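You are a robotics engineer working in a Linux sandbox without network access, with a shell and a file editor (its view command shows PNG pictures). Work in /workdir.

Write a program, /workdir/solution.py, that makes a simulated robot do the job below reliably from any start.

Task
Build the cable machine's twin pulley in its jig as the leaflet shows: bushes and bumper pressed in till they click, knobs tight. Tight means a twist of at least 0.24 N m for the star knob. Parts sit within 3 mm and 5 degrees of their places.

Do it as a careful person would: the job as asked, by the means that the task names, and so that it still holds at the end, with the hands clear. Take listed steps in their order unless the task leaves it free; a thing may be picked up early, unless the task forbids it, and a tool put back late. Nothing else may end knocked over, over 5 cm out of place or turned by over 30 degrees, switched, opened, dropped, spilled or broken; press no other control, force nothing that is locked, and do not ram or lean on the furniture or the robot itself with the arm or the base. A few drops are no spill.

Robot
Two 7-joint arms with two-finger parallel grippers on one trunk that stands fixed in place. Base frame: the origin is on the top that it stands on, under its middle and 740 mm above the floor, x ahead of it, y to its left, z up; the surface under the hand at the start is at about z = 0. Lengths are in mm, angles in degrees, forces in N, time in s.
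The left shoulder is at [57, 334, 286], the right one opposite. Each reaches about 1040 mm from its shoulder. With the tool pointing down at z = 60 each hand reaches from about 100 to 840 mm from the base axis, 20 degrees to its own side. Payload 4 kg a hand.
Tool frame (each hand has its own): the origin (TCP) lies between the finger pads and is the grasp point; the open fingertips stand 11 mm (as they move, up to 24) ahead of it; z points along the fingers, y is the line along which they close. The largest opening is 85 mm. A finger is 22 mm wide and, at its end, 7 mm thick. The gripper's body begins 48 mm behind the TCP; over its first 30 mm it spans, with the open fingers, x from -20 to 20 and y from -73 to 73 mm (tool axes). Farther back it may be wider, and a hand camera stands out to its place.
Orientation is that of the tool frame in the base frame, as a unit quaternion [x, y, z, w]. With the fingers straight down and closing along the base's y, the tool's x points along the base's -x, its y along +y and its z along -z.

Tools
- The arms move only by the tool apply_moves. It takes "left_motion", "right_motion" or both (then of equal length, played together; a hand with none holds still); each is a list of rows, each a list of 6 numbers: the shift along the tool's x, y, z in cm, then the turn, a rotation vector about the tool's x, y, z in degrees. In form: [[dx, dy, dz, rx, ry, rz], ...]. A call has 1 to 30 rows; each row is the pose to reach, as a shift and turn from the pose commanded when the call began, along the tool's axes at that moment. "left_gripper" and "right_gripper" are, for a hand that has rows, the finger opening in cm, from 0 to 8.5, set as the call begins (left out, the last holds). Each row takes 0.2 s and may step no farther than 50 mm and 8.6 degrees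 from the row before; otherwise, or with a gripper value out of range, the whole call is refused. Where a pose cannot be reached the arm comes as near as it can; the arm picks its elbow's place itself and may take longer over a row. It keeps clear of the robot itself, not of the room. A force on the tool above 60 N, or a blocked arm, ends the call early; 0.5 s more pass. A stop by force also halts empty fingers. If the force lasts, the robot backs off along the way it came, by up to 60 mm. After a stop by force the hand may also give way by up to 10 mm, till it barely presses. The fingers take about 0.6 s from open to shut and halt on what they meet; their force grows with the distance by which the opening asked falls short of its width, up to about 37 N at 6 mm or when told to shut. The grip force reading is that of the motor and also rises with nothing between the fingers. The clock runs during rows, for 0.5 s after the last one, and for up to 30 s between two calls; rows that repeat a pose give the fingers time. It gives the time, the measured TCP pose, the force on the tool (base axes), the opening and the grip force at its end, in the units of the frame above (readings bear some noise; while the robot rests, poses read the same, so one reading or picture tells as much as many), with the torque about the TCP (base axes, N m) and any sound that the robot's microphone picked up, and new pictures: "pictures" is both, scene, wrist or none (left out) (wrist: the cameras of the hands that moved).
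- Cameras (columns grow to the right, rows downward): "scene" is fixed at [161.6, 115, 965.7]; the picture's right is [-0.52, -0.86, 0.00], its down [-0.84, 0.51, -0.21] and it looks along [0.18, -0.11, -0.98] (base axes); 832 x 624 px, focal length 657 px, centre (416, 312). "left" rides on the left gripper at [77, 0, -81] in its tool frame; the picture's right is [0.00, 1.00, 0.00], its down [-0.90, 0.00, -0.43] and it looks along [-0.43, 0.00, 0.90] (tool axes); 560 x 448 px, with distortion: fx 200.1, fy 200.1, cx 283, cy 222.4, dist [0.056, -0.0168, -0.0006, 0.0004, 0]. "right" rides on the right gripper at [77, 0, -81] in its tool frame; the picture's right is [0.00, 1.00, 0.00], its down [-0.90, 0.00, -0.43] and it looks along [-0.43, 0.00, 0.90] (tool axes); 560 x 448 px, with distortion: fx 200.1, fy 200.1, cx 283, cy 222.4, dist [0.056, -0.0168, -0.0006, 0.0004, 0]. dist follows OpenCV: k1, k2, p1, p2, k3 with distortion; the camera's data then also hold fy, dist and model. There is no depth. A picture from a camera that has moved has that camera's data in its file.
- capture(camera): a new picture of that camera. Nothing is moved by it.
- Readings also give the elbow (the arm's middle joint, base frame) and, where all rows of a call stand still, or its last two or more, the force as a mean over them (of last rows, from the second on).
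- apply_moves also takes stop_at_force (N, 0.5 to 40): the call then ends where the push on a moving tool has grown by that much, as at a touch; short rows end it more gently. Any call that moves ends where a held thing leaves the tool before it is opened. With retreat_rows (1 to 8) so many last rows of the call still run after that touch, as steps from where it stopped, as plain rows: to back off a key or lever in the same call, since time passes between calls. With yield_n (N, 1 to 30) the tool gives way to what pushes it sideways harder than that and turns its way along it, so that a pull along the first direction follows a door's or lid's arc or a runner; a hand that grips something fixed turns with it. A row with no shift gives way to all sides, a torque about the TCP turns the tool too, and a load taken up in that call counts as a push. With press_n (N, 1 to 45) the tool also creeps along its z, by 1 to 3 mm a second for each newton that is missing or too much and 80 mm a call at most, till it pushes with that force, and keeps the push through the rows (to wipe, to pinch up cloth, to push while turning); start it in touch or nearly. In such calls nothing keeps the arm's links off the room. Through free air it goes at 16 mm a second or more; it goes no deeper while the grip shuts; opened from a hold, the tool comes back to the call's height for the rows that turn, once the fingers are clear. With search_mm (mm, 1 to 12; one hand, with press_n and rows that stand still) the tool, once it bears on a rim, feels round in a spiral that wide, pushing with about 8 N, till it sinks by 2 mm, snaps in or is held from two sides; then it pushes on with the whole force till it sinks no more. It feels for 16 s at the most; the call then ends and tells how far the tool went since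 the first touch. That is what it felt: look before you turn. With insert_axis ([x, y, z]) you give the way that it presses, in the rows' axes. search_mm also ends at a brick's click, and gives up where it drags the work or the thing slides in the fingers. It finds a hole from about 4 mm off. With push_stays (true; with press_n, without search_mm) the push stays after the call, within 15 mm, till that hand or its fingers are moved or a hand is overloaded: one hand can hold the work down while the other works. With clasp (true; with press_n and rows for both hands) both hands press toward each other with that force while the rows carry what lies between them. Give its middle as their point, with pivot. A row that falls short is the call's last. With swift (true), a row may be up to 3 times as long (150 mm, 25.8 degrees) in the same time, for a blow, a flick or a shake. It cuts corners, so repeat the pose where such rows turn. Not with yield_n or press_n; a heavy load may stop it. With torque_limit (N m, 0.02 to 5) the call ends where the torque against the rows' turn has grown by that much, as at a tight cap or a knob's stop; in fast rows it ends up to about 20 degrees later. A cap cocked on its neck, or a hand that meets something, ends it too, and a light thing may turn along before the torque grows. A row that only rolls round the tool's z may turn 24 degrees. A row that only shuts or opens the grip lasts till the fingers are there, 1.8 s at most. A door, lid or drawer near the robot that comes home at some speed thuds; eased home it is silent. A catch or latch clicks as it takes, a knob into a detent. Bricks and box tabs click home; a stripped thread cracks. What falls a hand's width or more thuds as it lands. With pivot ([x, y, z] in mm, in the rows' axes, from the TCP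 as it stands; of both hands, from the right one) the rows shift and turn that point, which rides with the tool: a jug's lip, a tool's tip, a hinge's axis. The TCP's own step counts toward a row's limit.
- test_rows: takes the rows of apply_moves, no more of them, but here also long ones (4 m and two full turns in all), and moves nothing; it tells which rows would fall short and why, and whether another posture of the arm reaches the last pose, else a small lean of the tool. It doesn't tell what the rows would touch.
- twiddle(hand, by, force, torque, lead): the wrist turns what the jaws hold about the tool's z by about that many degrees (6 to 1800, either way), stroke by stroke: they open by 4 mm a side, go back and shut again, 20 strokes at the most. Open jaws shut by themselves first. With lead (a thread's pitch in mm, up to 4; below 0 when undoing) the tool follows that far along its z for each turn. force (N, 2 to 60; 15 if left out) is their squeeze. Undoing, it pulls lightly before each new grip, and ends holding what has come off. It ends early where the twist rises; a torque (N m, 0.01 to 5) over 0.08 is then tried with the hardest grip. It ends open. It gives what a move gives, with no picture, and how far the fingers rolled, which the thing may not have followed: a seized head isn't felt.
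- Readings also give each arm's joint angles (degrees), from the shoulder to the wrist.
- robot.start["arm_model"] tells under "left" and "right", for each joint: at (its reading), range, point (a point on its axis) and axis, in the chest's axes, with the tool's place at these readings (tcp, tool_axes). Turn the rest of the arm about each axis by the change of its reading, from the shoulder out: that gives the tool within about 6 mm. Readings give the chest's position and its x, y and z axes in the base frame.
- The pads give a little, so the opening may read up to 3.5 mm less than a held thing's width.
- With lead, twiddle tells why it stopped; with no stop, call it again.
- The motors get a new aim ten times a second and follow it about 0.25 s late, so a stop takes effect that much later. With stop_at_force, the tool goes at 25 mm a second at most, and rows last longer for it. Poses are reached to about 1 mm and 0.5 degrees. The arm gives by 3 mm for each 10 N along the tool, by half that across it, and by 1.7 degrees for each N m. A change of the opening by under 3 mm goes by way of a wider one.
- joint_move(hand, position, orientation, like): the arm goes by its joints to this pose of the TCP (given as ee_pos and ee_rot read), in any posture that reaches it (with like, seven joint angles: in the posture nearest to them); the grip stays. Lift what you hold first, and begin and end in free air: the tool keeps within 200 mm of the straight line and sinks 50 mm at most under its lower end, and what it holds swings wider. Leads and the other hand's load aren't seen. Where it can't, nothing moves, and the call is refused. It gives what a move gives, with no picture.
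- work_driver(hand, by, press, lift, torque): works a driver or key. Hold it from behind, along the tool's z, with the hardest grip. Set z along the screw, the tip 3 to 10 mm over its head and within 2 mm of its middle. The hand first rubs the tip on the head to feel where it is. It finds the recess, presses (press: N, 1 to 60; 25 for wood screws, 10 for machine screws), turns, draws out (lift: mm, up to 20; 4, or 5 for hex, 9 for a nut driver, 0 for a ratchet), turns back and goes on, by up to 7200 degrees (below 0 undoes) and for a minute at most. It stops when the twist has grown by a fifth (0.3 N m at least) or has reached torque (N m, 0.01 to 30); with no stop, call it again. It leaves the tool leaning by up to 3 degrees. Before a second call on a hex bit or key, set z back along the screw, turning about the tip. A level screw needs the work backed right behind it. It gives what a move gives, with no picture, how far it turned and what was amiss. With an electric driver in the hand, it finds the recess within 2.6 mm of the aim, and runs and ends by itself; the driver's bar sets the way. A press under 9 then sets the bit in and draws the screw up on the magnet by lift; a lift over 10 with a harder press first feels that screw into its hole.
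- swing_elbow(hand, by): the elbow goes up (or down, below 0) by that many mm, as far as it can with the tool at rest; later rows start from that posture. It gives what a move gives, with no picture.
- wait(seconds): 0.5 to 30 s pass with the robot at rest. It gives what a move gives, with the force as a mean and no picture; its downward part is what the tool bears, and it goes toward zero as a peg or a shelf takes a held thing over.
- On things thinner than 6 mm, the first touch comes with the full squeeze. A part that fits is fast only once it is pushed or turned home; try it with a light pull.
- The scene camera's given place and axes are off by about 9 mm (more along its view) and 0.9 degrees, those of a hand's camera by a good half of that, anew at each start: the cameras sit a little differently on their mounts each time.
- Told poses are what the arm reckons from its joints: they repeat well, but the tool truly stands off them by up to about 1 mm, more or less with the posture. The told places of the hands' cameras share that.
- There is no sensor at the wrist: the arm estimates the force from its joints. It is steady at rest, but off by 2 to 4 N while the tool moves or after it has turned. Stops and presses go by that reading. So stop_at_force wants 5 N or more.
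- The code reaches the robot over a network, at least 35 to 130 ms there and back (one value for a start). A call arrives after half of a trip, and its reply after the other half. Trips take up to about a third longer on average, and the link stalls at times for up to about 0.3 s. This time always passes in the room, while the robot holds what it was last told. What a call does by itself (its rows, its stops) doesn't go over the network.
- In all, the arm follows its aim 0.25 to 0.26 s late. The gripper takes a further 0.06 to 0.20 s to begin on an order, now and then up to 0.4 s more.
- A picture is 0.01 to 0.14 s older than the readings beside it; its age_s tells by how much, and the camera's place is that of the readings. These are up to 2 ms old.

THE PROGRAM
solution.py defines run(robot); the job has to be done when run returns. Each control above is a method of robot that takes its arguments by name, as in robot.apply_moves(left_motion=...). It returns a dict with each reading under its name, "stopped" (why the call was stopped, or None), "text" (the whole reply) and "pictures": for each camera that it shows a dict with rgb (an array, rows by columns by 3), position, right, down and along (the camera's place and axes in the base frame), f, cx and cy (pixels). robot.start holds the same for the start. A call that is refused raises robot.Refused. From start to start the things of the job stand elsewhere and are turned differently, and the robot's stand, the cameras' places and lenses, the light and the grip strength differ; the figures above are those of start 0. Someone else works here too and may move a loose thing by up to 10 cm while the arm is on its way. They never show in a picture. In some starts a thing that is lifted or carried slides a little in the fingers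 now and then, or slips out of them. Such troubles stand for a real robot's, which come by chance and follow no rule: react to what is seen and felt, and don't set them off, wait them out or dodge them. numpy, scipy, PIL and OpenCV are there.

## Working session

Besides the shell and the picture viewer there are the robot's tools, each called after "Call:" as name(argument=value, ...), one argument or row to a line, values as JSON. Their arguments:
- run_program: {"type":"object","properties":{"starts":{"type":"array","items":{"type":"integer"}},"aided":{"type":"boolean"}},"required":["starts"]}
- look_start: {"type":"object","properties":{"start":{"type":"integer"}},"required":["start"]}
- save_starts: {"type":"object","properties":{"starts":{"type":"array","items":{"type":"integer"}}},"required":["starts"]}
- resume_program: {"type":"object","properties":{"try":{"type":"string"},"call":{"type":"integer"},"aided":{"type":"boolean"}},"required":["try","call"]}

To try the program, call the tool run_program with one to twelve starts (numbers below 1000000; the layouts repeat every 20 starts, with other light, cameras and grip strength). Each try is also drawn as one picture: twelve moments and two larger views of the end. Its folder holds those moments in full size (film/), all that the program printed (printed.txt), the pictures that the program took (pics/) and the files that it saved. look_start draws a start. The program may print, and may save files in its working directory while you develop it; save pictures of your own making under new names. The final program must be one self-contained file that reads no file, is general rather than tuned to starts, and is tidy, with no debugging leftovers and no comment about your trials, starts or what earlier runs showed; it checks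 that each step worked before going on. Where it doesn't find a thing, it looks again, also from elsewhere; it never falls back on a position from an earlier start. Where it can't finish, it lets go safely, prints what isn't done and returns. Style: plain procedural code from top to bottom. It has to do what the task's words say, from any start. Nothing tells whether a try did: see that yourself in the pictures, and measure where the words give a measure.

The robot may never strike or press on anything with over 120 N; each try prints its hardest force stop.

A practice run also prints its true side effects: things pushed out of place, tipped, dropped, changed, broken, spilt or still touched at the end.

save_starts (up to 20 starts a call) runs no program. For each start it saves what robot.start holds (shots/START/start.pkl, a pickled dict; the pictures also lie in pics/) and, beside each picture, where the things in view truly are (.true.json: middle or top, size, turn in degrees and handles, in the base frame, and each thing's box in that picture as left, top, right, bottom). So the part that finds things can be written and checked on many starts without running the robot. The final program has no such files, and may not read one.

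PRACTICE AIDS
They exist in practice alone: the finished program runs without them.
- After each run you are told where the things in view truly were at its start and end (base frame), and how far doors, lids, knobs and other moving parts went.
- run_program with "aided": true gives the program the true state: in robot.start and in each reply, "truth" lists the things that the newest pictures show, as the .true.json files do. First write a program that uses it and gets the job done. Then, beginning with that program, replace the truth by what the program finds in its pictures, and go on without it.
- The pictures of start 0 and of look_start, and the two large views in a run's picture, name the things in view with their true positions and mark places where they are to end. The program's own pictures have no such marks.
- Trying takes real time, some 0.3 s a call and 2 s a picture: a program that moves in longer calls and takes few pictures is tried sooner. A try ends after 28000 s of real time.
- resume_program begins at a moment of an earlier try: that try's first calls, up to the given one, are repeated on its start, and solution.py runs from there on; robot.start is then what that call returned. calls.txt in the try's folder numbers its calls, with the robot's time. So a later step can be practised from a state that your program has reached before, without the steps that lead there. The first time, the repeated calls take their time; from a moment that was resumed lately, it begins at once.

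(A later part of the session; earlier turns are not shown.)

```bash
cd /workdir && cat src/c_camera.py src/d_plates.py src/e_parts.py
```

```text
# ---------------------------------------------------------------- pictures

def as_view(hand, picture):
    """A hand camera's picture, scaled so that the bench is a grey of 1, with the gripper masked out."""
    told = Rotation.from_matrix(np.array([picture["right"], picture["down"], picture["along"]], float).T).as_matrix()
    image = picture["rgb"].astype(np.float32)
    view = {"hand": hand, "place": np.array(picture["position"], float), "axes": told,
            "focal": np.array([picture["f"], picture.get("fy", picture["f"])]),
            "middle": np.array([picture["cx"], picture["cy"]]), "distortion": picture.get("dist", [0] * 5),
            "image": image / np.median(image[:250:3, ::3].reshape(-1, 3), axis=0).astype(np.float32),
            "clear": np.ones(image.shape[:2], np.uint8)}
    view["tool_axes"] = tool(hand)[1]
    view["tool_place"] = view["place"] - view["tool_axes"] @ CAMERA_MOUNT
    half, tip = reading(hand, "opening") / 2, tip_reach(reading(hand, "opening"))
    for side in (-1, 1):
        finger = [[x, side * (half + y), tip + z] for x in (-11, 11) for y in (0, 8) for z in (0, -60)]
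        link = [[x, side * y, z] for x in (-14, 14) for y, z in ((half + 2, tip - 38), (half + 30, tip - 34), (80, -62), (5, -62))]
        for shape in (finger, link):
            hide(view, view["tool_place"] + np.array(shape) @ view["tool_axes"].T, 9)
    view["clear"][395:] = 0
    return view


def look(hand):
    return as_view(hand, call("capture", camera=hand)["pictures"][hand])


def camera(view, mount=None):
    """The camera's place and axes, with the error of its mount taken out."""
    mount = state["mount"][view["hand"]] if mount is None else mount
    return view["place"] + view["axes"] @ mount[:3], view["axes"] @ Rotation.from_rotvec(np.radians(mount[3:])).as_matrix()


def project(view, points, mount=None):
    place, axes = camera(view, mount)
    seen = (np.asarray(points, float) - place) @ axes
    x, y = (np.clip(seen[..., i] / np.maximum(seen[..., 2], 1e-3), -1.7, 1.7) for i in (0, 1))
    k1, k2, p1, p2, k3 = view["distortion"]
    r2 = np.minimum(x * x + y * y, 3.5)
    gain = 1 + r2 * (k1 + r2 * (k2 + r2 * k3))
    bent = [x * gain + 2 * p1 * x * y + p2 * (r2 + 2 * x * x), y * gain + p1 * (r2 + 2 * y * y) + 2 * p2 * x * y]
    return np.stack(bent, -1) * view["focal"] + view["middle"]


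def hide(view, points, margin):
    """Masks out what a convex thing with these corners covers."""
    hull = cv2.convexHull(project(view, points).astype(np.int32))
    cv2.fillConvexPoly(view["clear"], hull, 0)
    cv2.polylines(view["clear"], [hull], True, 0, 2 * margin)


def sample(view, pixels):
    """The colours at a two-dimensional array of pixels, and whether each is in clear sight."""
    pixels = pixels.astype(np.float32)
    colours = cv2.remap(view["image"], pixels, None, cv2.INTER_CUBIC, borderMode=cv2.BORDER_REPLICATE)
    return colours, cv2.remap(view["clear"], pixels, None, cv2.INTER_NEAREST) > 0


def grid(middle, half, step):
    """Points of a level patch; the first index runs along x, the second along y."""
    half = np.broadcast_to(half, 2)
    xs, ys = (middle[i] + step * np.arange(-int(half[i] / step), int(half[i] / step) + 1) for i in (0, 1))
    return np.stack(np.meshgrid(xs, ys, indexing="ij"), -1)


def at_height(points, z):
    points = np.asarray(points, float)[..., :2]
    return np.concatenate([points, np.broadcast_to(z, points.shape[:-1])[..., None]], -1)


def from_above(view, patch, z):
    """The picture as seen from straight above on a level patch at this height."""
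    return sample(view, project(view, at_height(patch, z)))


def tint(colours, name):
    """How surely, from 0 to 1, the colours are of the named kind."""
    red, green, blue = (np.maximum(colours[..., i], 0) for i in range(3))
    top = np.maximum(np.maximum(red, green), blue) + 0.12
    if name == "dark":
        return np.clip((0.85 - top) / 0.3, 0, 1)
    if name in ("grey", "dim"):
        plain = np.clip((0.3 - (top - 0.12 - np.minimum(np.minimum(red, green), blue)) / top) / 0.15, 0, 1)
        return plain * np.clip((top - 0.35) / 0.2 if name == "grey" else (1.05 - top) / 0.3, 0, 1)
    margin = {"red": np.minimum(red - green - 0.15 * top, 0.3 * top + 2 * (blue - green)),
              "blue": blue - np.maximum(red, green) - 0.05 * top,
              "brass": np.minimum(1.5 * (green - blue), 1.5 * (red - green)),
              "lime": np.minimum(green - blue - 0.2 * top, 0.45 * top + 2 * (green - red))}[name]
    return np.clip(margin / top / 0.25, 0, 1)


# ---------------------------------------------------------------- the frame and the cover
# A plate's place is [x, y, heading]; its long side runs along the heading.

def on_plate(plate, along, across=0.0):
    cos, sin = np.cos(np.radians(plate[2])), np.sin(np.radians(plate[2]))
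    return np.stack([plate[0] + along * cos - across * sin, plate[1] + along * sin + across * cos], -1)


def plate_coordinates(plate, points):
    return (np.asarray(points, float)[..., :2] - plate[:2]) @ about_z(plate[2])[:2, :2]


def spot_plate(views, name, z):
    """Roughly where a dark (frame) or lime (cover) oblong lies, or None."""
    patch = grid((400, 0), (400, 560), 4.0)
    total, count = 0.0, 0.0
    for view in views:
        colours, clear = from_above(view, patch, z)
        total, count = total + (2 * tint(colours, "dark" if name == "frame" else "lime") - 1) * clear, count + clear
    evidence = (total / np.maximum(count, 1)).astype(np.float32)
    best, found = 0.5, None
    for heading in range(0, 180, 3):
        along, across = np.abs(np.moveaxis(plate_coordinates(np.array([0, 0, heading]), grid((0, 0), 130, 4.0)), -1, 0))
        inside = (along < PLATE[0] / 2) & (across < PLATE[1] / 2)
        border = (along < PLATE[0] / 2 + 18) & (across < PLATE[1] / 2 + 18) & ~inside
        score = cv2.filter2D(evidence, -1, (inside / inside.sum() - border / border.sum()).astype(np.float32) / 2)
        if score.max() > best:
            best, found = score.max(), np.r_[patch[np.unravel_index(score.argmax(), score.shape)], heading]
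    return found


def plate_outline(name):
    """Points on a plate's outline and holes, with the way out of the plate, as along and across."""
    length, width = PLATE
    along, across = np.linspace(-0.47, 0.47, 40) * length, np.linspace(-0.4, 0.4, 12) * width
    outline = [[s, side * width / 2, 0, side] for side in (-1, 1) for s in along]
    outline += [[side * length / 2, t, side, 0] for side in (-1, 1) for t in across]
    if name == "cover":
        ways = [(np.cos(angle), np.sin(angle)) for angle in np.arange(10) * np.pi / 5]
        outline += [[s + radius * c, radius * d, -c, -d] for s, radius in COVER_HOLES.items() for c, d in ways]
    return np.array(outline, float)


def find_edges(view, name, plate, heights, reach):
    """Where the picture shows the plate's edges, within reach (mm) of where they are expected."""
    outline = plate_outline(name)
    points = on_plate(plate, outline[:, 0], outline[:, 1])
    ways = on_plate(np.r_[0, 0, plate[2]], outline[:, 2], outline[:, 3])
    facing = ((camera(view)[0][:2] - points) * ways).sum(1) > 0
    hole = np.abs(outline[:, 0]) / PLATE[0] + np.abs(outline[:, 1]) / PLATE[1] < 0.49
    behind_lugs = (np.abs(outline[:, 0]) > 58) & (name == "frame")
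    z = np.where(facing, *heights)
    shifts = np.linspace(-1, 1, 61) * (reach + 3)
    line = project(view, at_height(points[:, None] + shifts[:, None] * ways[:, None], z[:, None]))
    colours, clear = sample(view, line)
    level = np.minimum(colours.mean(-1), 1.3) if name == "frame" else 2.0 * (colours[..., 2] - colours[..., :2].mean(-1))
    slope = ndimage.gaussian_filter1d(level, 0.7 / (shifts[1] - shifts[0]), axis=1, order=1, mode="nearest")
    allowed = np.abs(shifts) <= np.where(hole, min(reach, 2.5), reach)[:, None]
    rows, peak = np.arange(len(line)), np.where(allowed, slope, -1).argmax(1)
    weight = np.maximum(slope - 0.6 * slope[rows, peak, None], 0) * (np.abs(shifts - shifts[peak, None]) < 2.5)
    pixels = (line * weight[..., None]).sum(1) / (weight.sum(1)[:, None] + 1e-9)
    tangent = project(view, at_height(points + ways[:, ::-1] * [0.2, -0.2], z)) - line[:, 30]
    normals = tangent[:, ::-1] * [1, -1] / (np.linalg.norm(tangent, axis=1)[:, None] + 1e-9)
    normals *= np.sign((normals * (line[:, 31] - line[:, 30])).sum(1))[:, None]
    good = clear.all(1) & (slope[rows, peak] / (shifts[1] - shifts[0]) > 0.08) & ~(facing & (hole | behind_lugs))
    good &= ~hole | (reach < 4)
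    return outline[good], z[good], pixels[good], normals[good]


def edge_misfit(view, edges, plate, mount, bleed):
    outline, z, pixels, normals = edges
    expected = project(view, at_height(on_plate(plate, outline[:, 0], outline[:, 1]), z), mount)
    return ((expected - pixels) * normals).sum(1) + bleed


def calibrate(hand, views):
    """Fits the camera's mount and the places of both plates to pictures taken from several sides."""
    names = ("frame", "cover")
    guess = np.r_[state["mount"][hand], state["frame"], state["cover"], 0, 0]
    for reach in (14, 8, 4, 2.5, 2):
        state["mount"][hand] = guess[:6]
        edges = [(view, i, find_edges(view, name, guess[6 + 3 * i:9 + 3 * i], PLATE_HEIGHTS[name], reach))
                 for view in views for i, name in enumerate(names)]

        def misfit(x):
            return np.concatenate([edge_misfit(view, found, x[6 + 3 * i:9 + 3 * i], x[:6], x[12 + i])
                                   for view, i, found in edges] + [x[:6] / [10, 10, 10, 1, 1, 1], x[12:]])

        fit = least_squares(misfit, guess, loss="cauchy", f_scale=max(reach / 6, 0.4))
        guess = fit.x
    state["mount"][hand] = guess[:6]
    state["bleed"][hand] = dict(zip(names, guess[12:]))
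    state["frame"], state["cover"] = guess[6:9], guess[9:12]
    return len(fit.fun) > 400 and np.median(np.abs(fit.fun)) < 0.6


def fit_plate(view, name, guess, heights, reaches=(6, 3, 2)):
    """The exact place of a plate that lies near the guess, or None where its edges don't show there."""
    bleed = state["bleed"][view["hand"]][name]
    for reach in reaches:
        edges = find_edges(view, name, guess, heights, reach)
        if len(edges[0]) < 25:
            return None
        fit = least_squares(lambda plate: edge_misfit(view, edges, plate, None, bleed), guess,
                            loss="cauchy", f_scale=max(reach / 6, 0.4))
        guess = fit.x
    return guess if np.median(np.abs(fit.fun)) < 0.8 else None


# ---------------------------------------------------------------- finding the loose parts

def edge_directions(colours, step):
    """Each point's edge as a vector at twice the edge's angle, so that both ways of a step count alike."""
    image = np.sqrt(np.clip(colours, 0.02, 1.6))
    dx, dy = (ndimage.gaussian_filter(image, (0.6 / step, 0.6 / step, 0), order=order) / step
              for order in ((1, 0, 0), (0, 1, 0)))
    xx, yy, xy = (dx * dx).sum(-1), (dy * dy).sum(-1), (dx * dy).sum(-1)
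    size = np.sqrt(xx + yy) + 1e-6
    return np.stack([xx - yy, 2 * xy], -1) / (size * (size + 0.05))[..., None]


def round_mean(field, step, inner, outer):
    """The mean of a field over a ring round each point; of edge directions, how well they follow the ring."""
    x, y = np.moveaxis(grid((0, 0), outer + step, step), -1, 0)
    radius, angle = np.hypot(x, y), np.arctan2(y, x)
    ring = np.clip((outer - radius) / step + 0.5, 0, 1) * np.clip((radius - inner) / step + 0.5 + (inner <= 0), 0, 1)
    ring /= ring.sum()
    if field.ndim == 2:
        return cv2.filter2D(field, -1, ring, borderType=cv2.BORDER_CONSTANT)
    return sum(cv2.filter2D(field[..., i], -1, ring * wave(2 * angle), borderType=cv2.BORDER_CONSTANT)
               for i, wave in enumerate((np.cos, np.sin)))


def level_evidence(views, patch, z, tints):
    """Edges and colours on a level patch, averaged over the views that see each point, the nearer ones more."""
    step = patch[1, 0, 0] - patch[0, 0, 0]
    sums, total = {name: 0.0 for name in ("edges", *tints)}, 1e-9
    for view in views:
        colours, clear = from_above(view, patch, z)
        offsets = at_height(patch, z) - camera(view)[0]
        weight = (clear * (offsets[..., 2] * 300) ** 2 / (offsets ** 2).sum(-1) ** 2).astype(np.float32)
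        total = total + weight
        sums["edges"] = sums["edges"] + edge_directions(colours, step) * weight[..., None]
        for name in tints:
            sums[name] = sums[name] + tint(colours, name) * weight
    return {name: np.asarray(field / (total[..., None] if name == "edges" else total), np.float32) for name, field in sums.items()}


def part_scores(views, kind, patch, lift=0.0):
    """How well the edges and how well the colours speak for such a part standing at each point."""
    part, step = PARTS[kind], patch[1, 0, 0] - patch[0, 0, 0]
    tints = {name for _, _, name in part["zones"]}
    levels = {z: level_evidence(views, patch, z + lift, tints if z == part["height"] else ()) for z in {z for z, _ in part["rings"]}}
    edges = np.mean([round_mean(levels[z]["edges"], step, radius - step / 2, radius + step / 2) for z, radius in part["rings"]], 0)
    zones = [round_mean(levels[part["height"]][name], step, inner, outer) for inner, outer, name in part["zones"]]
    return edges, zones


def likeness(views, kind, patch, lift=0.0):
    edges, zones = part_scores(views, kind, patch, lift)
    return np.clip(edges, 0, 1) * np.prod([np.clip(zone / 0.7, 0, 1) for zone in zones], 0)


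def peaks(score, patch, least):
    tops = np.argwhere((score == ndimage.maximum_filter(score, 9)) & (score > least))
    return sorted(((float(score[i, j]), patch[i, j]) for i, j in tops), key=lambda peak: -peak[0])


def pinpoint(views, kind, near, lift=0.0, reach=5.0):
    """The exact place of a part that stands near this point, and how much it looks like that part."""
    size = max(outer for _, outer, _ in PARTS[kind]["zones"])
    patch = grid(near, reach + size + 4, 0.4)
    score = likeness(views, kind, patch, lift) * (np.linalg.norm(patch - near[:2], axis=-1) <= reach)
    weight = np.maximum(score - 0.85 * score.max(), 0) + 1e-12
    weight *= np.linalg.norm(patch - patch.reshape(-1, 2)[score.argmax()], axis=-1) < 2
    return (patch * weight[..., None]).sum((0, 1)) / weight.sum(), float(score.max())


def on_jig(points, margin=0.0):
    return (np.abs(plate_coordinates(state["frame"], points)) < np.array(JIG) / 2 + margin).all(-1)


def on_cover(points, margin=0.0):
    return (np.abs(plate_coordinates(state["cover"], points)) < np.array(PLATE) / 2 + margin).all(-1)


def find_parts(views):
    """All that looks like a standing part, the likeliest first; each spot goes to the kind that suits it best."""
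    patch = grid((300, state["frame"][1]), (330, 460), 1.5)
    spots = [(score, kind, place) for kind in PARTS
             for score, place in peaks(likeness(views, kind, patch), patch, 0.24)
             if not on_jig(place) and not on_cover(place, -6)]
    found = []
    for _, kind, place in sorted(spots, key=lambda spot: -spot[0] * (0.85 if "spacer" in spot[1] else 1)):
        if all(np.linalg.norm(place - part["place"]) > PARTS[part["kind"]]["width"] / 2 + 5 for part in found):
            found.append({"kind": kind, "place": place, "axis": UP})
    return found


# ---------------------------------------------------------------- telling how a part lies
# A part's axis points from its foot to its top.

def upright(part):
    return part["axis"][2] > 0.9


def lying(part):
    return abs(part["axis"][2]) < 0.9


def section(kind):
    """The part's section, as (along its axis, radius) from its middle."""
    return np.array(PARTS[kind]["section"], float) - [PARTS[kind]["height"] / 2, 0]


def middle_height(kind, axis):
    along, radius = section(kind).T
    return (radius * np.hypot(*axis[:2]) - along * axis[2]).max()


def ways_to_rest(kind):
    """The axes with which a part may rest on the bench; one with like ends is never upside down."""
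    tilt, headings = np.radians(PARTS[kind].get("tilt", 0)), np.radians(np.arange(0, 360, 10))
    axes = [np.r_[np.cos(tilt) * np.cos(heading), np.cos(tilt) * np.sin(heading), np.sin(tilt)] for heading in headings]
    like_ends = np.array_equal(section(kind), section(kind)[::-1] * [-1, 1])
    return [UP] + axes[:18] if like_ends else [UP, -UP] + axes


def visible_edges(kind, axis, eye):
    """Points on the rims and sides that show from the direction eye, about the part's middle, and the way each edge runs."""
    corners, across = section(kind), unit(np.cross(axis, eye))
    faces, points, ways = np.diff(corners, axis=0), [], []
    for i, (along, radius) in enumerate(corners):
        angles = np.linspace(0, 2 * np.pi, int(3 * radius), endpoint=False)[:, None]
        out = np.cos(angles) * across + np.sin(angles) * np.cross(axis, across)
        beside = faces[max(i - 1, 0):i + 1]
        facing = [(rise * out - spread * axis) @ eye > 0.05 * np.hypot(rise, spread) for rise, spread in beside]
        hollow = len(beside) == 2 and np.linalg.det(beside) > 0
        out = out[np.all(facing, 0) if hollow else np.any(facing, 0)]
        points.append(along * axis + radius * out)
        ways.append(np.cross(axis, out))
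    for corner, face in zip(corners, faces):
        count = int(face[0] * np.linalg.norm(np.cross(axis, eye)) / 2)
        line = corner + (np.arange(count)[:, None] + 0.5) / max(count, 1) * face
        for side in (-1, 1):
            points.append(line @ [axis, side * across])
            ways.append(np.tile(face @ [axis, side * across], (count, 1)))
    return np.concatenate(points), unit(np.concatenate(ways))


def match_shape(views, kind, axis, near, reach):
    """How well the edges and the colour of a part that rests this way fit the pictures near a point, and where best."""
    middle = np.r_[near, middle_height(kind, axis)]
    middles = at_height(grid(near, reach, 1.0).reshape(-1, 2), middle[2])
    edges, colour, count = 0.0, 0.0, 0
    for view in views:
        if "edges" not in view:
            view["edges"] = edge_directions(view["image"], 1.0).astype(np.float32)
        points, ways = visible_edges(kind, axis, unit(camera(view)[0] - middle))
        right, down = unit(project(view, middle + points + 0.1 * ways) - project(view, middle + points)).T
        pixels = project(view, middles[:, None] + points).astype(np.float32)
        seen, clear = cv2.remap(view["edges"], pixels, None, cv2.INTER_LINEAR), sample(view, pixels)[1]
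        inside = sample(view, project(view, middles[:, None] + 0.75 * points))[0]
        edges = edges + ((seen[..., 0] * (right ** 2 - down ** 2) - seen[..., 1] * 2 * right * down) * clear).sum(1)
        colour = colour + (tint(inside, PARTS[kind]["colour"]) * clear).sum(1)
        count = count + clear.sum(1)
    count = np.maximum(count, 50)
    score = edges / count * np.minimum(colour / count / 0.4, 1)
    return float(score.max()), middles[score.argmax(), :2]


def identify(views, kinds, near):
    """Which of these kinds of part is near the point, and how it rests; or None."""
    matches = [(*match_shape(views, kind, axis, near, 12), kind, axis) for kind in kinds for axis in ways_to_rest(kind)]
    score, place, kind, axis = max(matches, key=lambda match: match[0])
    log('identify', near, [(round(m[0], 2), m[2], m[3]) for m in sorted(matches, key=lambda m: -m[0])[:4]], place, truth(kind, place))
    return {"kind": kind, "place": place, "axis": axis} if score > (0.27 if abs(axis[2]) < 0.9 else 0.36) else None
```

```bash
cd /workdir && cat src/f_room.py src/g_survey.py
```

```text
# ---------------------------------------------------------------- what stands in the way

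BENCH = grid((350, 0), (420, 640), 2.0)
LEVELS = np.array([0, 6, 11, 19, 29, 40, 51, 60, 72, 90, 110, 135, 160, 200, 240, 270])


def extent(part):
    """The radius and the height of the room that a part takes up."""
    width, height = PARTS[part["kind"]]["width"], PARTS[part["kind"]]["height"]
    return (np.hypot(width, height) / 2, width) if lying(part) else (width / 2, height)


def odd_pixels(view):
    """Where the picture shows anything but bare bench."""
    image = cv2.GaussianBlur(view["image"], (0, 0), 1.0)
    level = image.mean(-1) + 0.15
    colour = np.abs(image - image.mean(-1, keepdims=True)).sum(-1) / level
    slope = np.hypot(cv2.Sobel(level, -1, 1, 0), cv2.Sobel(level, -1, 0, 1)) / 8 / level
    odd = ((colour > 0.13) | (slope > 0.03) | (level < 0.55)).astype(np.uint8)
    return cv2.morphologyEx(odd, cv2.MORPH_CLOSE, cv2.getStructuringElement(cv2.MORPH_ELLIPSE, (9, 9)))


def map_bench(views, parts):
    """Notes the heights of the leaflets, which lean back, and of all other things that are not the job's."""
    odd, warmth, count = 0, 0.0, 0
    for view in views:
        pixels = project(view, at_height(BENCH, 2.0)).astype(np.float32)
        colours, clear = sample(view, pixels)
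        odd = odd + cv2.remap(odd_pixels(view), pixels, None, cv2.INTER_NEAREST) * clear
        warmth = warmth + np.clip((colours[..., 0] - colours[..., 2]) / (colours.mean(-1) + 0.05), 0, 0.12) * clear
        count = count + clear
    known = on_jig(BENCH, 7) | on_cover(BENCH, 12)
    for part in parts:
        known |= np.linalg.norm(BENCH - part["place"], axis=-1) < extent(part)[0] + 11
    clutter = ndimage.binary_fill_holes((odd >= 0.8 * count) & ~known) & ~known
    state["clutter"] = ndimage.binary_opening(clutter, np.ones((3, 3)))
    paper = (ndimage.uniform_filter(warmth / np.maximum(count, 1), 3) > 0.06) & ~known & (BENCH[..., 0] > state["frame"][0])
    labels, _ = ndimage.label(ndimage.binary_opening(ndimage.binary_closing(paper, np.ones((3, 3))), np.ones((11, 11))))
    sizes = np.bincount(labels.ravel())
    depth = 2.0 * np.cumsum(np.maximum.accumulate((labels > 0) & (sizes[labels] > 2500), axis=0), axis=0)
    state["leaflets"] = np.minimum(depth * np.tan(np.radians(70)), 268)


def free_room(without=None):
    """For each of the levels, how far each point of the bench is from anything that reaches higher."""
    heights = np.maximum(state["leaflets"], 50.0 * (state["clutter"] & (state["leaflets"] == 0)))
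    along, across = np.abs(np.moveaxis(plate_coordinates(state["frame"], BENCH), -1, 0))
    heights[on_jig(BENCH)] = 10
    heights[(along < 100) & (across < 8)] = 71
    if "wheel" in state["fitted"]:
        heights[np.hypot(along - 46, across) < 29] = 50
    if "cover" in state["fitted"]:
        heights[(along < PLATE[0] / 2) & (across < PLATE[1] / 2)] = 71
    along, across = np.abs(np.moveaxis(plate_coordinates(state["supports"], BENCH), -1, 0))
    heights[(np.abs(along - 66) < 6) & (across < 33)] = 17
    if without != "cover" and "cover" not in state["fitted"]:
        heights[on_cover(BENCH)] = 17
    from_mast = np.linalg.norm(BENCH, axis=-1)
    heights[from_mast < 50] = 89
    heights[(BENCH[..., 0] < 77) & (np.abs(BENCH[..., 1]) < 26)] = 115
    heights[from_mast < 28] = 1000
    for part in state["loose"]:
        if part is not without:
            radius, top = extent(part)
            heights[np.linalg.norm(BENCH - part["place"], axis=-1) < radius + 1] = top
    return np.array([2.0 * cv2.distanceTransform((heights <= level).astype(np.uint8), cv2.DIST_L2, 5) - 1
                     for level in LEVELS])


def gripper_points(opening):
    """Points on the underside of the fingers, the palm, the wrist and the camera, in the tool's frame."""
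    half, tip = opening / 2, tip_reach(opening)
    outline = [(half, tip), (half + 4, tip), (half + 7, tip), (half + 10, tip - 15), (half + 14, tip - 32),
               (half + 22, tip - 38), (half + 30, tip - 50), (half + 31, tip - 60), (0, -48), (half / 2, -48)]
    points = [[x, side * y, z] for y, z in outline for x in (-11, -4, 4, 11) for side in (-1, 1)]
    points += [[x, y, -48] for x in (-20, 20) for y in np.linspace(-1, 1, 9) * (half + 30)]
    points += [[48 * np.cos(angle), 48 * np.sin(angle), z] for angle in np.arange(16) * np.pi / 8 for z in (-78, -150, -230)]
    points += [[x, y, z] for x, z in ((58, -70), (80, -76), (102, -88), (90, -125)) for y in (-24, 0, 24)]
    return np.array(points, float)


def room_at(room, points):
    cells = np.round((points[..., :2] - BENCH[0, 0]) / 2).astype(int).clip(0, np.array(BENCH.shape[:2]) - 1)
    level = np.searchsorted(LEVELS, points[..., 2] - 2, side="right").clip(1) - 1
    return np.where(points[..., 2] < 0, -1, room[level, cells[..., 0], cells[..., 1]])


def clearance(room, poses, opening):
    """The least distance between the gripper and anything on the bench, over these poses."""
    points = gripper_points(opening)
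    return min(room_at(room, place[:3] + points @ tool_axes(*place[3:]).T).min() for place in np.array(poses, float))


def route(hand, goal, room, opening, *beyond):
    """A path in free air from where the hand is to a pose, from which the poses beyond are in reach; or None."""
    start, goal = pose(hand), np.array(goal, float)
    hubs = [[state["frame"][0] - 40, (start[1] + goal[1]) / 2], [340, SIDE[hand] * 120], [340, goal[1]]]
    for z in dict.fromkeys([max(start[2], goal[2]), max(goal[2], 150.0), 310.0]):
        first, last = raised(start, z), raised(goal, z)
        ways = [[], [np.r_[first[:3], last[3:]]], [np.r_[last[:3], first[3:]]]]
        ways += [[np.r_[hub, z, first[3:]], np.r_[hub, z, last[3:]]] for hub in hubs]
        ways = [way for way in ways if clearance(room, in_steps(first, [*way, last], 15.0, 6.0), opening) > 12]
        for way in ways[::3]:
            path = [first, *way, last, goal]
            path = [step for before, step in zip([start, *path], path) if np.abs(step - before).max() > 1] or [goal]
            if reachable(hand, *path, *beyond):
                return path
    return None


# ---------------------------------------------------------------- looking over the bench

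def use(hand):
    """Parks the other arm and brings this one over the jig, in its working posture."""
    side, (x, y, _) = SIDE[hand], state["frame"]
    if state["working"] != hand:
        park(OTHER[hand])
        take_posture(hand, np.array([330, side * 60, 330, side * 90, 0]), [-2, 20, -65, 90, 19, 82, 26])
        state["working"] = hand
    elif pose(hand)[2] < 190:
        move(hand, raised(pose(hand), 190))


def stand_ready():
    """Both hands high over the bench, each on its own side."""
    for hand in sorted(SIDE, key=lambda name: name != state["working"]):
        take_posture(hand, np.array([360, SIDE[hand] * 220, 365, SIDE[hand] * 45, 0]), [-40, 14, -75, 93, 15, 86, 95])
    state["working"] = None


def find_jig():
    """Finds the frame and the cover from high up."""
    views = []
    for x, y, pitch in ((340, 170, 15), (300, 300, 25), (440, 170, 0)):
        move_both({hand: np.array([x, SIDE[hand] * y, 365, SIDE[hand] * 35, pitch]) for hand in SIDE})
        for hand in SIDE:
            views.append(look(hand))
            state["offset"][hand] += views[-1]["tool_place"] - tool(hand)[0]
        state["frame"], state["cover"] = spot_plate(views, "frame", 10), spot_plate(views, "cover", 15)
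        if state["frame"] is not None and state["cover"] is not None:
            return
    raise RuntimeError("the frame or the cover is not to be seen")


def bench_views(elsewhere=False):
    """Eight pictures that between them show the bench from several sides."""
    x, y, _ = state["frame"]
    stands = [(260, 140, 35, 28), (x + 30, 140, 35, 0), (x + 30, 330, 35, 0), (260, 330, 35, 28)]
    if elsewhere:
        stands = [(300, 190, 10, 35), (x - 20, 190, 75, 0), (x - 10, 290, 110, 0), (290, 290, 70, 20)]
    views = []
    for ahead, aside, yaw, pitch in stands:
        move_both({hand: np.array([ahead, y + SIDE[hand] * aside, 220, SIDE[hand] * yaw, pitch]) for hand in SIDE})
        views += [look(hand) for hand in SIDE]
    return views


def missing():
    """The kinds of which fewer parts are known than are still wanted."""
    return [kind for kind in PARTS if sum(part["kind"] == kind for part in state["loose"]) < state["wanted"].count(kind)]


def take_stock(views):
    """Notes where the wanted parts stand, and what else is on the bench."""
    for part in find_parts(views):
        if part["kind"] in missing():
            state["loose"].append(part)
    map_bench(views, state["loose"])
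    state["first_clutter"] = ndimage.binary_dilation(state["clutter"], iterations=3)


def examine(spot):
    """Looks closely at a spot from three sides, and notes a missing part that is there."""
    hand = min(SIDE, key=lambda name: abs(from_shoulder(name, spot) - 460))
    easy = SHOULDER[hand][:2] + [370, -SIDE[hand] * 220]
    use(hand)
    room, views = free_room(), []
    for turn in (70, 160, 250):
        for share in (0, 0.25, 0.5):
            point = spot + share * (easy - spot)
            path = route(hand, np.r_[point, 110 + 120 * share, azimuth(hand, point) + SIDE[hand] * turn, 0], room, 60)
            if path:
                move(hand, *path, opening=60, rest=2)
                views.append(look(hand))
                break
    part = identify(views, missing(), spot) if views else None
    if part:
        state["loose"].append(part)


def new_spots():
    """The middles of the things of a part's size that weren't on the bench at first."""
    labels, count = ndimage.label(state["clutter"] & ~state["first_clutter"] & (state["leaflets"] < 40))
    blobs = [BENCH[labels == label] for label in range(1, count + 1)]
    return [blob.mean(0) for blob in blobs if 20 < len(blob) < 1200]


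def survey(elsewhere=False):
    """Looks the bench over again, and closely at whatever may be a part that has moved or fallen."""
    stand_ready()
    views = bench_views(elsewhere)
    found = find_parts(views)
    state["loose"] = [part for part in state["loose"] if upright(part) and any(
        other["kind"] == part["kind"] and np.linalg.norm(other["place"] - part["place"]) < 7 for other in found)]
    map_bench(views, state["loose"])
    spots = [part["place"] for part in found if part["kind"] in missing()]
    if state["lost_at"] is not None:
        spots = sorted(spots + new_spots(), key=lambda spot: np.linalg.norm(spot - state["lost_at"]))
    log('survey', missing(), np.round(spots[:10]).tolist())
    seen = [part["place"] for part in state["loose"]]
    for spot in spots[:12]:
        if missing() and all(np.linalg.norm(spot - other) > 12 for other in seen):
            examine(spot)
            seen.append(spot)
    map_bench(views, state["loose"])


def calibrate_cameras(views):
    """Each hand looks at the frame and the cover from three sides."""
    for hand, side in SIDE.items():
        use(hand)
        x, y, _ = state["frame"]
        close = []
        for goal in ([x + 30, y, 140, side * 10, 0], [x - 50, y, 140, side * 180, 0], [x, y + side * 20, 130, side * 90, 0]):
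            move(hand, goal, rest=2)
            close.append(look(hand))
        if not calibrate(hand, [view for view in views if view["hand"] == hand] + close):
            raise RuntimeError(f"the {hand} camera's pictures don't fit the frame and the cover")
        heading = wrap(state["frame"][2] - 90, 180) + 90
        exact = fit_plate(close[-1], "frame", np.r_[state["frame"][:2], heading], PLATE_HEIGHTS["frame"], (2, 2))
        state["frame"][2] = heading
        state["frame_for"][hand] = state["frame"].copy() if exact is None else exact
        state["supports"] = state["cover"].copy()
        log('calib', hand, state["mount"][hand], state["frame"], exact, state["cover"], state["offset"][hand])
```

```bash
cd /workdir && cat src/h_handle.py
```

```text
# ---------------------------------------------------------------- picking up and putting down
# What a hand holds is noted with "foot", the point on which it is to rest, in the tool's frame,
# and with "pitch", the tool's lean at which it rests so.

def hands_for(*points):
    """The hands that may reach these points with the fingers straight down, the better one first."""
    def stretch(hand):
        return max(abs(from_shoulder(hand, point) - 460) for point in points)
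    return sorted((hand for hand in SIDE if all(235 < from_shoulder(hand, point) < 720 for point in points)),
                  key=lambda hand: stretch(hand) - 60 * (hand == state["working"]))


def strain(hand, goal):
    """How awkward a pose is for the arm; infinite where it isn't worth trying."""
    wrist = goal[:3] - 280 * tool_axes(*goal[3:])[:, 2]
    own, other = from_shoulder(hand, wrist), from_shoulder(OTHER[hand], wrist)
    if not 235 < own < 720 or other < 130:
        return np.inf
    return (max(abs(own - 470) - 130, 0) + max(200 - other, 0)) / 12 + abs(goal[3] - SIDE[hand] * 90) / 30 + abs(goal[4]) / 8


def yaws_at(hand, point):
    """The yaws at which the wrist is well within its range there."""
    return azimuth(hand, point) + SIDE[hand] * np.arange(30.0, 295.0, 8.0)


def working_yaw(hand, plate):
    """The yaw at which the fingers close across a plate."""
    return SIDE[hand] * 90 + wrap(plate[2] - 90, 180)


def heading_of(part):
    return np.degrees(np.arctan2(part["axis"][1], part["axis"][0]))


def grasp_yaws(hand, part, pitch):
    """A lying part is grasped across its axis; to be stood up, with the fingers leaning toward its foot."""
    yaws = yaws_at(hand, part["place"])
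    if not lying(part):
        return yaws
    across = heading_of(part) + np.arange(-540, 541, 360 if pitch == TURNING_PITCH else 180)
    return across[(across >= yaws.min()) & (across <= yaws.max())]


def next_foot(part, yaw, pitch):
    """The point on which a part will rest when it is put down from this grasp, and the tool's lean then."""
    size = PARTS[part["kind"]]
    middle = np.r_[part["place"], middle_height(part["kind"], part["axis"])]
    if pitch != TURNING_PITCH:
        return raised(middle, 0), pitch
    if lying(part):
        return middle - part["axis"] * size["height"] / 2, pitch + 90 - size.get("tilt", 0)
    return middle + about_z(yaw)[:, 0] * size["width"] / 2, pitch + 90


def grasp_pose(part, yaw, pitch):
    """Where the tool is when it holds a part, so that the fingers clear the bench then and at the putting down."""
    size, axes, lean = PARTS[part["kind"]], tool_axes(yaw, pitch), abs(np.sin(np.radians(pitch)))
    point = next_foot(part, yaw, pitch)[0]
    if pitch == TURNING_PITCH:
        point = point - about_z(yaw)[:, 0] * (np.clip(size["grip"], 3, 7) if lying(part) else 3)
        aside, height = -11.0, 2 + 22 * lean
    else:
        aside = -6.0 * np.clip(pitch / 20, -1, 1)
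        height = max(size["grip"] * upright(part), 2 + (11 - abs(aside)) * lean)
    return np.r_[raised(point, height) - axes @ [aside, 0, tip_reach(size["width"])], yaw, pitch]


def in_sight(room, tool_pose, point):
    """Whether nothing stands between the camera and this point."""
    eye = tool_pose[:3] + tool_axes(*tool_pose[3:]) @ CAMERA_MOUNT
    return room_at(room, point + np.linspace(0.02, 1, 40)[:, None] * (eye - point) + 2 * UP).min() > 6


def plan_grasp(part, target):
    """A hand, a grasp, an opening and a path to it: one that rights a fallen part, else straight down, else leaning."""
    size, room, tried = PARTS[part["kind"]], free_room(part), list(part.get("failed", []))
    hands = dict.fromkeys(hands_for(part["place"], target) + hands_for(part["place"]) + list(SIDE))
    for pitches in [[TURNING_PITCH]] * (not upright(part)) + [[0], [15, -15, 28, -25], [42, 55]]:
        for hand in hands:
            options = []
            for goal in [grasp_pose(part, yaw, pitch) for pitch in pitches for yaw in grasp_yaws(hand, part, pitch)]:
                for opening in (size["width"] + 16, size["width"] + 8):
                    gap = clearance(room, [goal], opening)
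                    if gap > 2 and strain(hand, goal) < np.inf:
                        seen = in_sight(room, goal + [0, 0, 70, 0, 0], np.r_[part["place"], extent(part)[1]])
                        options.append((min(gap, 14) + opening / 3 + 20 * seen - strain(hand, goal), goal, opening))
            limit = len(tried) + 4
            for _, goal, opening in sorted(options, key=lambda option: -option[0]):
                if len(tried) < limit and all(name != hand or np.abs(goal - other)[3:].max() > 12 for name, other in tried):
                    tried.append((hand, goal))
                    use(hand)
                    path = route(hand, raised(goal, 150), room, opening, goal)
                    if path:
                        return hand, goal, opening, path
    return None


def close_on(hand, width):
    """Shuts the fingers; true if they then hold something of about this width."""
    move(hand, pose(hand), opening=0, rest=1)
    return width - 8 < reading(hand, "opening") < width + 4


def note_held(hand, kind, foot, pitch, yaw):
    place, axes = tool(hand)
    state["held"] = {"kind": kind, "hand": hand, "foot": axes.T @ (foot - place) * [1, 0, 1], "pitch": pitch, "yaw": yaw,
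                     "opening": reading(hand, "opening"), "view": look(hand)}


def still_held():
    held = state["held"]
    if held and reading(held["hand"], "opening") < held["opening"] - 8:
        log('LOST', held["kind"], pose(held["hand"]), state["reply"]["text"][:200])
        state.update(held=None, lost_at=pose(held["hand"])[:2])
    return state["held"] is not None


def let_go(hand, opening, z=150.0):
    move(hand, pose(hand), opening=opening, rest=1)
    move(hand, raised(pose(hand), max(z, pose(hand)[2])))
    state["held"] = None


def forget(part):
    state["loose"] = [other for other in state["loose"] if other is not part]


def look_for(view, part):
    """Corrects a part's place from a close look; where it has gone from there, looks for it round about."""
    if upright(part):
        place, score = pinpoint([view], part["kind"], part["place"])
    else:
        score, place = match_shape([view], part["kind"], part["axis"], part["place"], 5)
    log('look', part["kind"], part["place"], place, score)
    if score > (0.26 if upright(part) else 0.2):
        part["place"] = place
        return True
    patch = grid(part["place"], 150, 1.0)
    others = [other["place"] for other in state["loose"] if other is not part]
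    spots = [place for _, place in peaks(likeness([view], part["kind"], patch), patch, 0.4)
             if not on_jig(place) and not on_cover(place, -6) and all(np.linalg.norm(place - other) > 10 for other in others)]
    log('moved', spots)
    if spots and upright(part):
        part["place"] = spots[0]
    else:
        forget(part)
        state["lost_at"] = part["place"]
    return False


def grasp(hand, part, goal, opening):
    """Goes down over a part and shuts the fingers on it; true if they then hold it."""
    above = goal + [0, 0, 27 if upright(part) else 40, 0, 0]
    move(hand, above, rest=1)
    settle(hand, above)
    stopped = move(hand, goal, step=5, stop_at_force=8)["stopped"]
    if stopped or not arrived(hand, goal) or not close_on(hand, PARTS[part["kind"]]["width"]):
        log('grasp failed', state["reply"]["text"][:300])
        let_go(hand, opening)
        return False
    turn = wrap(SIDE[hand] * 60 + 180 - heading_of(part)) if lying(part) and goal[4] != TURNING_PITCH else 0
    note_held(hand, part["kind"], *next_foot(part, *goal[3:]), goal[3] + turn)
    state["held"]["upright"] = upright(part)
    log('closed', reading(hand, "opening"), pose(hand), state["held"]["foot"], truth(part["kind"], goal))
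    forget(part)
    move(hand, raised(pose(hand), goal[2] + 90), step=25)
    return still_held()


def pick_up(part, target):
    """Grasps and lifts a part; true if it is then in the hand."""
    plan = plan_grasp(part, target)
    if plan is None and "cover" not in state["fitted"] and on_cover(part["place"], 15):
        shift_cover(-np.sign(plate_coordinates(state["supports"], part["place"])[0]))
        plan = plan_grasp(part, target)
    if plan is None:
        raise RuntimeError(f"no way to reach the {part['kind']}")
    hand, goal, opening, path = plan
    way_back = [*path[::-1], pose(hand)]
    log('plan', hand, goal, opening, len(path))
    move(hand, *path, goal + [0, 0, 70, 0, 0], opening=opening, rest=2)
    if not arrived(hand, goal + [0, 0, 70, 0, 0]):
        log('NOT ARRIVED', pose(hand))
        part.setdefault("failed", []).append((hand, goal))
        state["working"] = None
        return False
    if look_for(look(hand), part):
        goal = grasp_pose(part, *goal[3:])
        if not grasp(hand, part, goal, opening):
            part["misses"] = part.get("misses", 0) + 1
            if part["misses"] > 1:
                part.setdefault("failed", []).append((hand, goal))
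    if goal[4]:
        move(hand, *way_back, step=35)
    return still_held()


def holding_at(point, z, yaw):
    """The pose at which the held thing has its foot at this point and height."""
    held = state["held"]
    return np.r_[np.r_[point[:2], z] - tool_axes(yaw, held["pitch"]) @ held["foot"], yaw, held["pitch"]]


def set_down(hand, goal):
    """Lowers the held thing until it bears on what is under it."""
    move(hand, goal + [0, 0, 18, 0, 0], step=30, rest=1)
    if still_held():
        settle(hand, goal + [0, 0, 18, 0, 0])
        move(hand, goal - [0, 0, 1, 0, 0], step=3, stop_at_force=5)
    return still_held()


def put_down():
    """Sets the held part on a free spot within easy reach."""
    held, room = state["held"], free_room()
    hand, opening = held["hand"], PARTS[held["kind"]]["width"] + 12
    spots = BENCH[::8, ::8].reshape(-1, 2)
    merit = np.minimum(room[0, ::8, ::8].ravel(), 70) - np.linalg.norm(spots - pose(hand)[:2], axis=1) / 12
    easy = (np.abs(np.linalg.norm(spots - SHOULDER[hand][:2], axis=1) - 400) < 110) & (spots[:, 0] > 170)
    easy &= (spots[:, 0] < state["frame"][0] + 40) & (np.abs(spots[:, 1] - state["frame"][1]) < 330)
    for spot in spots[np.argsort(-(merit - 1000 * ~easy))[:60:3]]:
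        goals = [holding_at(spot, 0, yaw) for yaw in yaws_at(hand, spot)[::2]]
        goals = [goal for goal in goals if strain(hand, goal) < np.inf and clearance(room, [goal], opening) > 6]
        goals.sort(key=lambda goal: strain(hand, goal) + abs(wrap(goal[3] - held["yaw"])) / (60 if held["pitch"] else 10))
        for goal in goals[:4:2]:
            path = route(hand, goal + [0, 0, 90, 0, 0], room, opening, goal)
            if not path:
                continue
            way_back = [*path[::-1], pose(hand)]
            log('put down', goal, len(path))
            move(hand, *path, step=30)
            if arrived(hand, path[-1]) and set_down(hand, goal):
                log('  bears', pose(hand) - goal)
                let_go(hand, opening, path[-1][2])
                if held["upright"]:
                    state["loose"].append({"kind": held["kind"], "place": spot, "axis": UP})
                if goal[4]:
                    move(hand, *way_back)
                if not held["upright"]:
                    examine(spot)
                return
            move(hand, *way_back)
            if not still_held():
                return
    raise RuntimeError(f"no free spot for the {held['kind']}")


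def search(kind):
    """Looks for a missing part: once more, then from elsewhere, then under each end of the cover."""
    for trial in range(2 if "cover" in state["fitted"] else 4):
        if trial >= 2:
            shift_cover(1 if trial == 2 else -1)
        survey(elsewhere=trial == 1)
        if kind not in missing():
            return
    raise RuntimeError(f"a {kind} is nowhere to be seen")


def fetch(kind, target):
    """Ends with such a part upright in a hand that points straight down and reaches the target."""
    for _ in range(12):
        if kind in missing():
            search(kind)
        parts = [part for part in state["loose"] if part["kind"] == kind]
        part = min(parts, key=lambda part: np.linalg.norm(part["place"] - target) + 1000 * upright(part))
        if pick_up(part, target):
            held = state["held"]
            if held["upright"] and held["pitch"] == 0 and held["hand"] in hands_for(target):
                return
            put_down()
    raise RuntimeError(f"the {kind} can't be picked up")


def look_at_cover(hand):
    """Corrects the cover's place from a close look; gives the height of its underside, or None if it isn't there."""
    view = look(hand)
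    for underside in (PLATE_HEIGHTS["cover"][0], 0.0):
        cover = fit_plate(view, "cover", state["cover"], (underside, underside + COVER["height"]), (14, 8, 4, 2.5, 2))
        log('cover', state["cover"], cover, underside)
        if cover is not None:
            state["cover"] = cover
            return underside
    return None


def find_cover():
    for elsewhere in (False, True):
        stand_ready()
        cover = spot_plate(bench_views(elsewhere), "cover", 15)
        if cover is not None:
            state["cover"] = cover
            return
    raise RuntimeError("the cover is nowhere to be seen")


def fetch_cover():
    """Grasps the cover across its middle and lifts it."""
    opening = COVER["width"] + 8
    for _ in range(5):
        hand = (hands_for(state["cover"], state["frame"]) or hands_for(state["frame"]))[0]
        use(hand)
        path = route(hand, np.r_[state["cover"][:2], 130, working_yaw(hand, state["cover"]), 0], free_room("cover"), opening)
        if path is None:
            break
        move(hand, *path, opening=opening, rest=2)
        underside = look_at_cover(hand)
        if underside is None:
            find_cover()
            continue
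        cover = state["cover"]
        goal = np.r_[cover[:2], max(underside + COVER["grip"], 1) + tip_reach(COVER["width"]), working_yaw(hand, cover), 0]
        move(hand, goal + [0, 0, 18, 0, 0], rest=1)
        settle(hand, goal + [0, 0, 18, 0, 0])
        if move(hand, goal, step=5, stop_at_force=8)["stopped"] or not close_on(hand, COVER["width"]):
            let_go(hand, opening)
            continue
        note_held(hand, "cover", np.r_[cover[:2], underside], 0, goal[3])
        move(hand, raised(pose(hand), goal[2] + 80), step=20)
        if still_held():
            return
    raise RuntimeError("the cover can't be picked up")


def lay_cover(along):
    """Lays the held cover on its supports, so far along them from their middle."""
    hand, middle = state["held"]["hand"], on_plate(state["supports"], along)
    goal = holding_at(middle, PLATE_HEIGHTS["cover"][0], working_yaw(hand, state["supports"]))
    move(hand, raised(goal, pose(hand)[2]), step=20)
    if set_down(hand, goal):
        state["cover"] = np.r_[middle, state["supports"][2]]
        let_go(hand, COVER["width"] + 8)


def shift_cover(way):
    """Moves the cover along its supports, to bare what lies under one of its ends."""
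    fetch_cover()
    lay_cover(30 * way)
```

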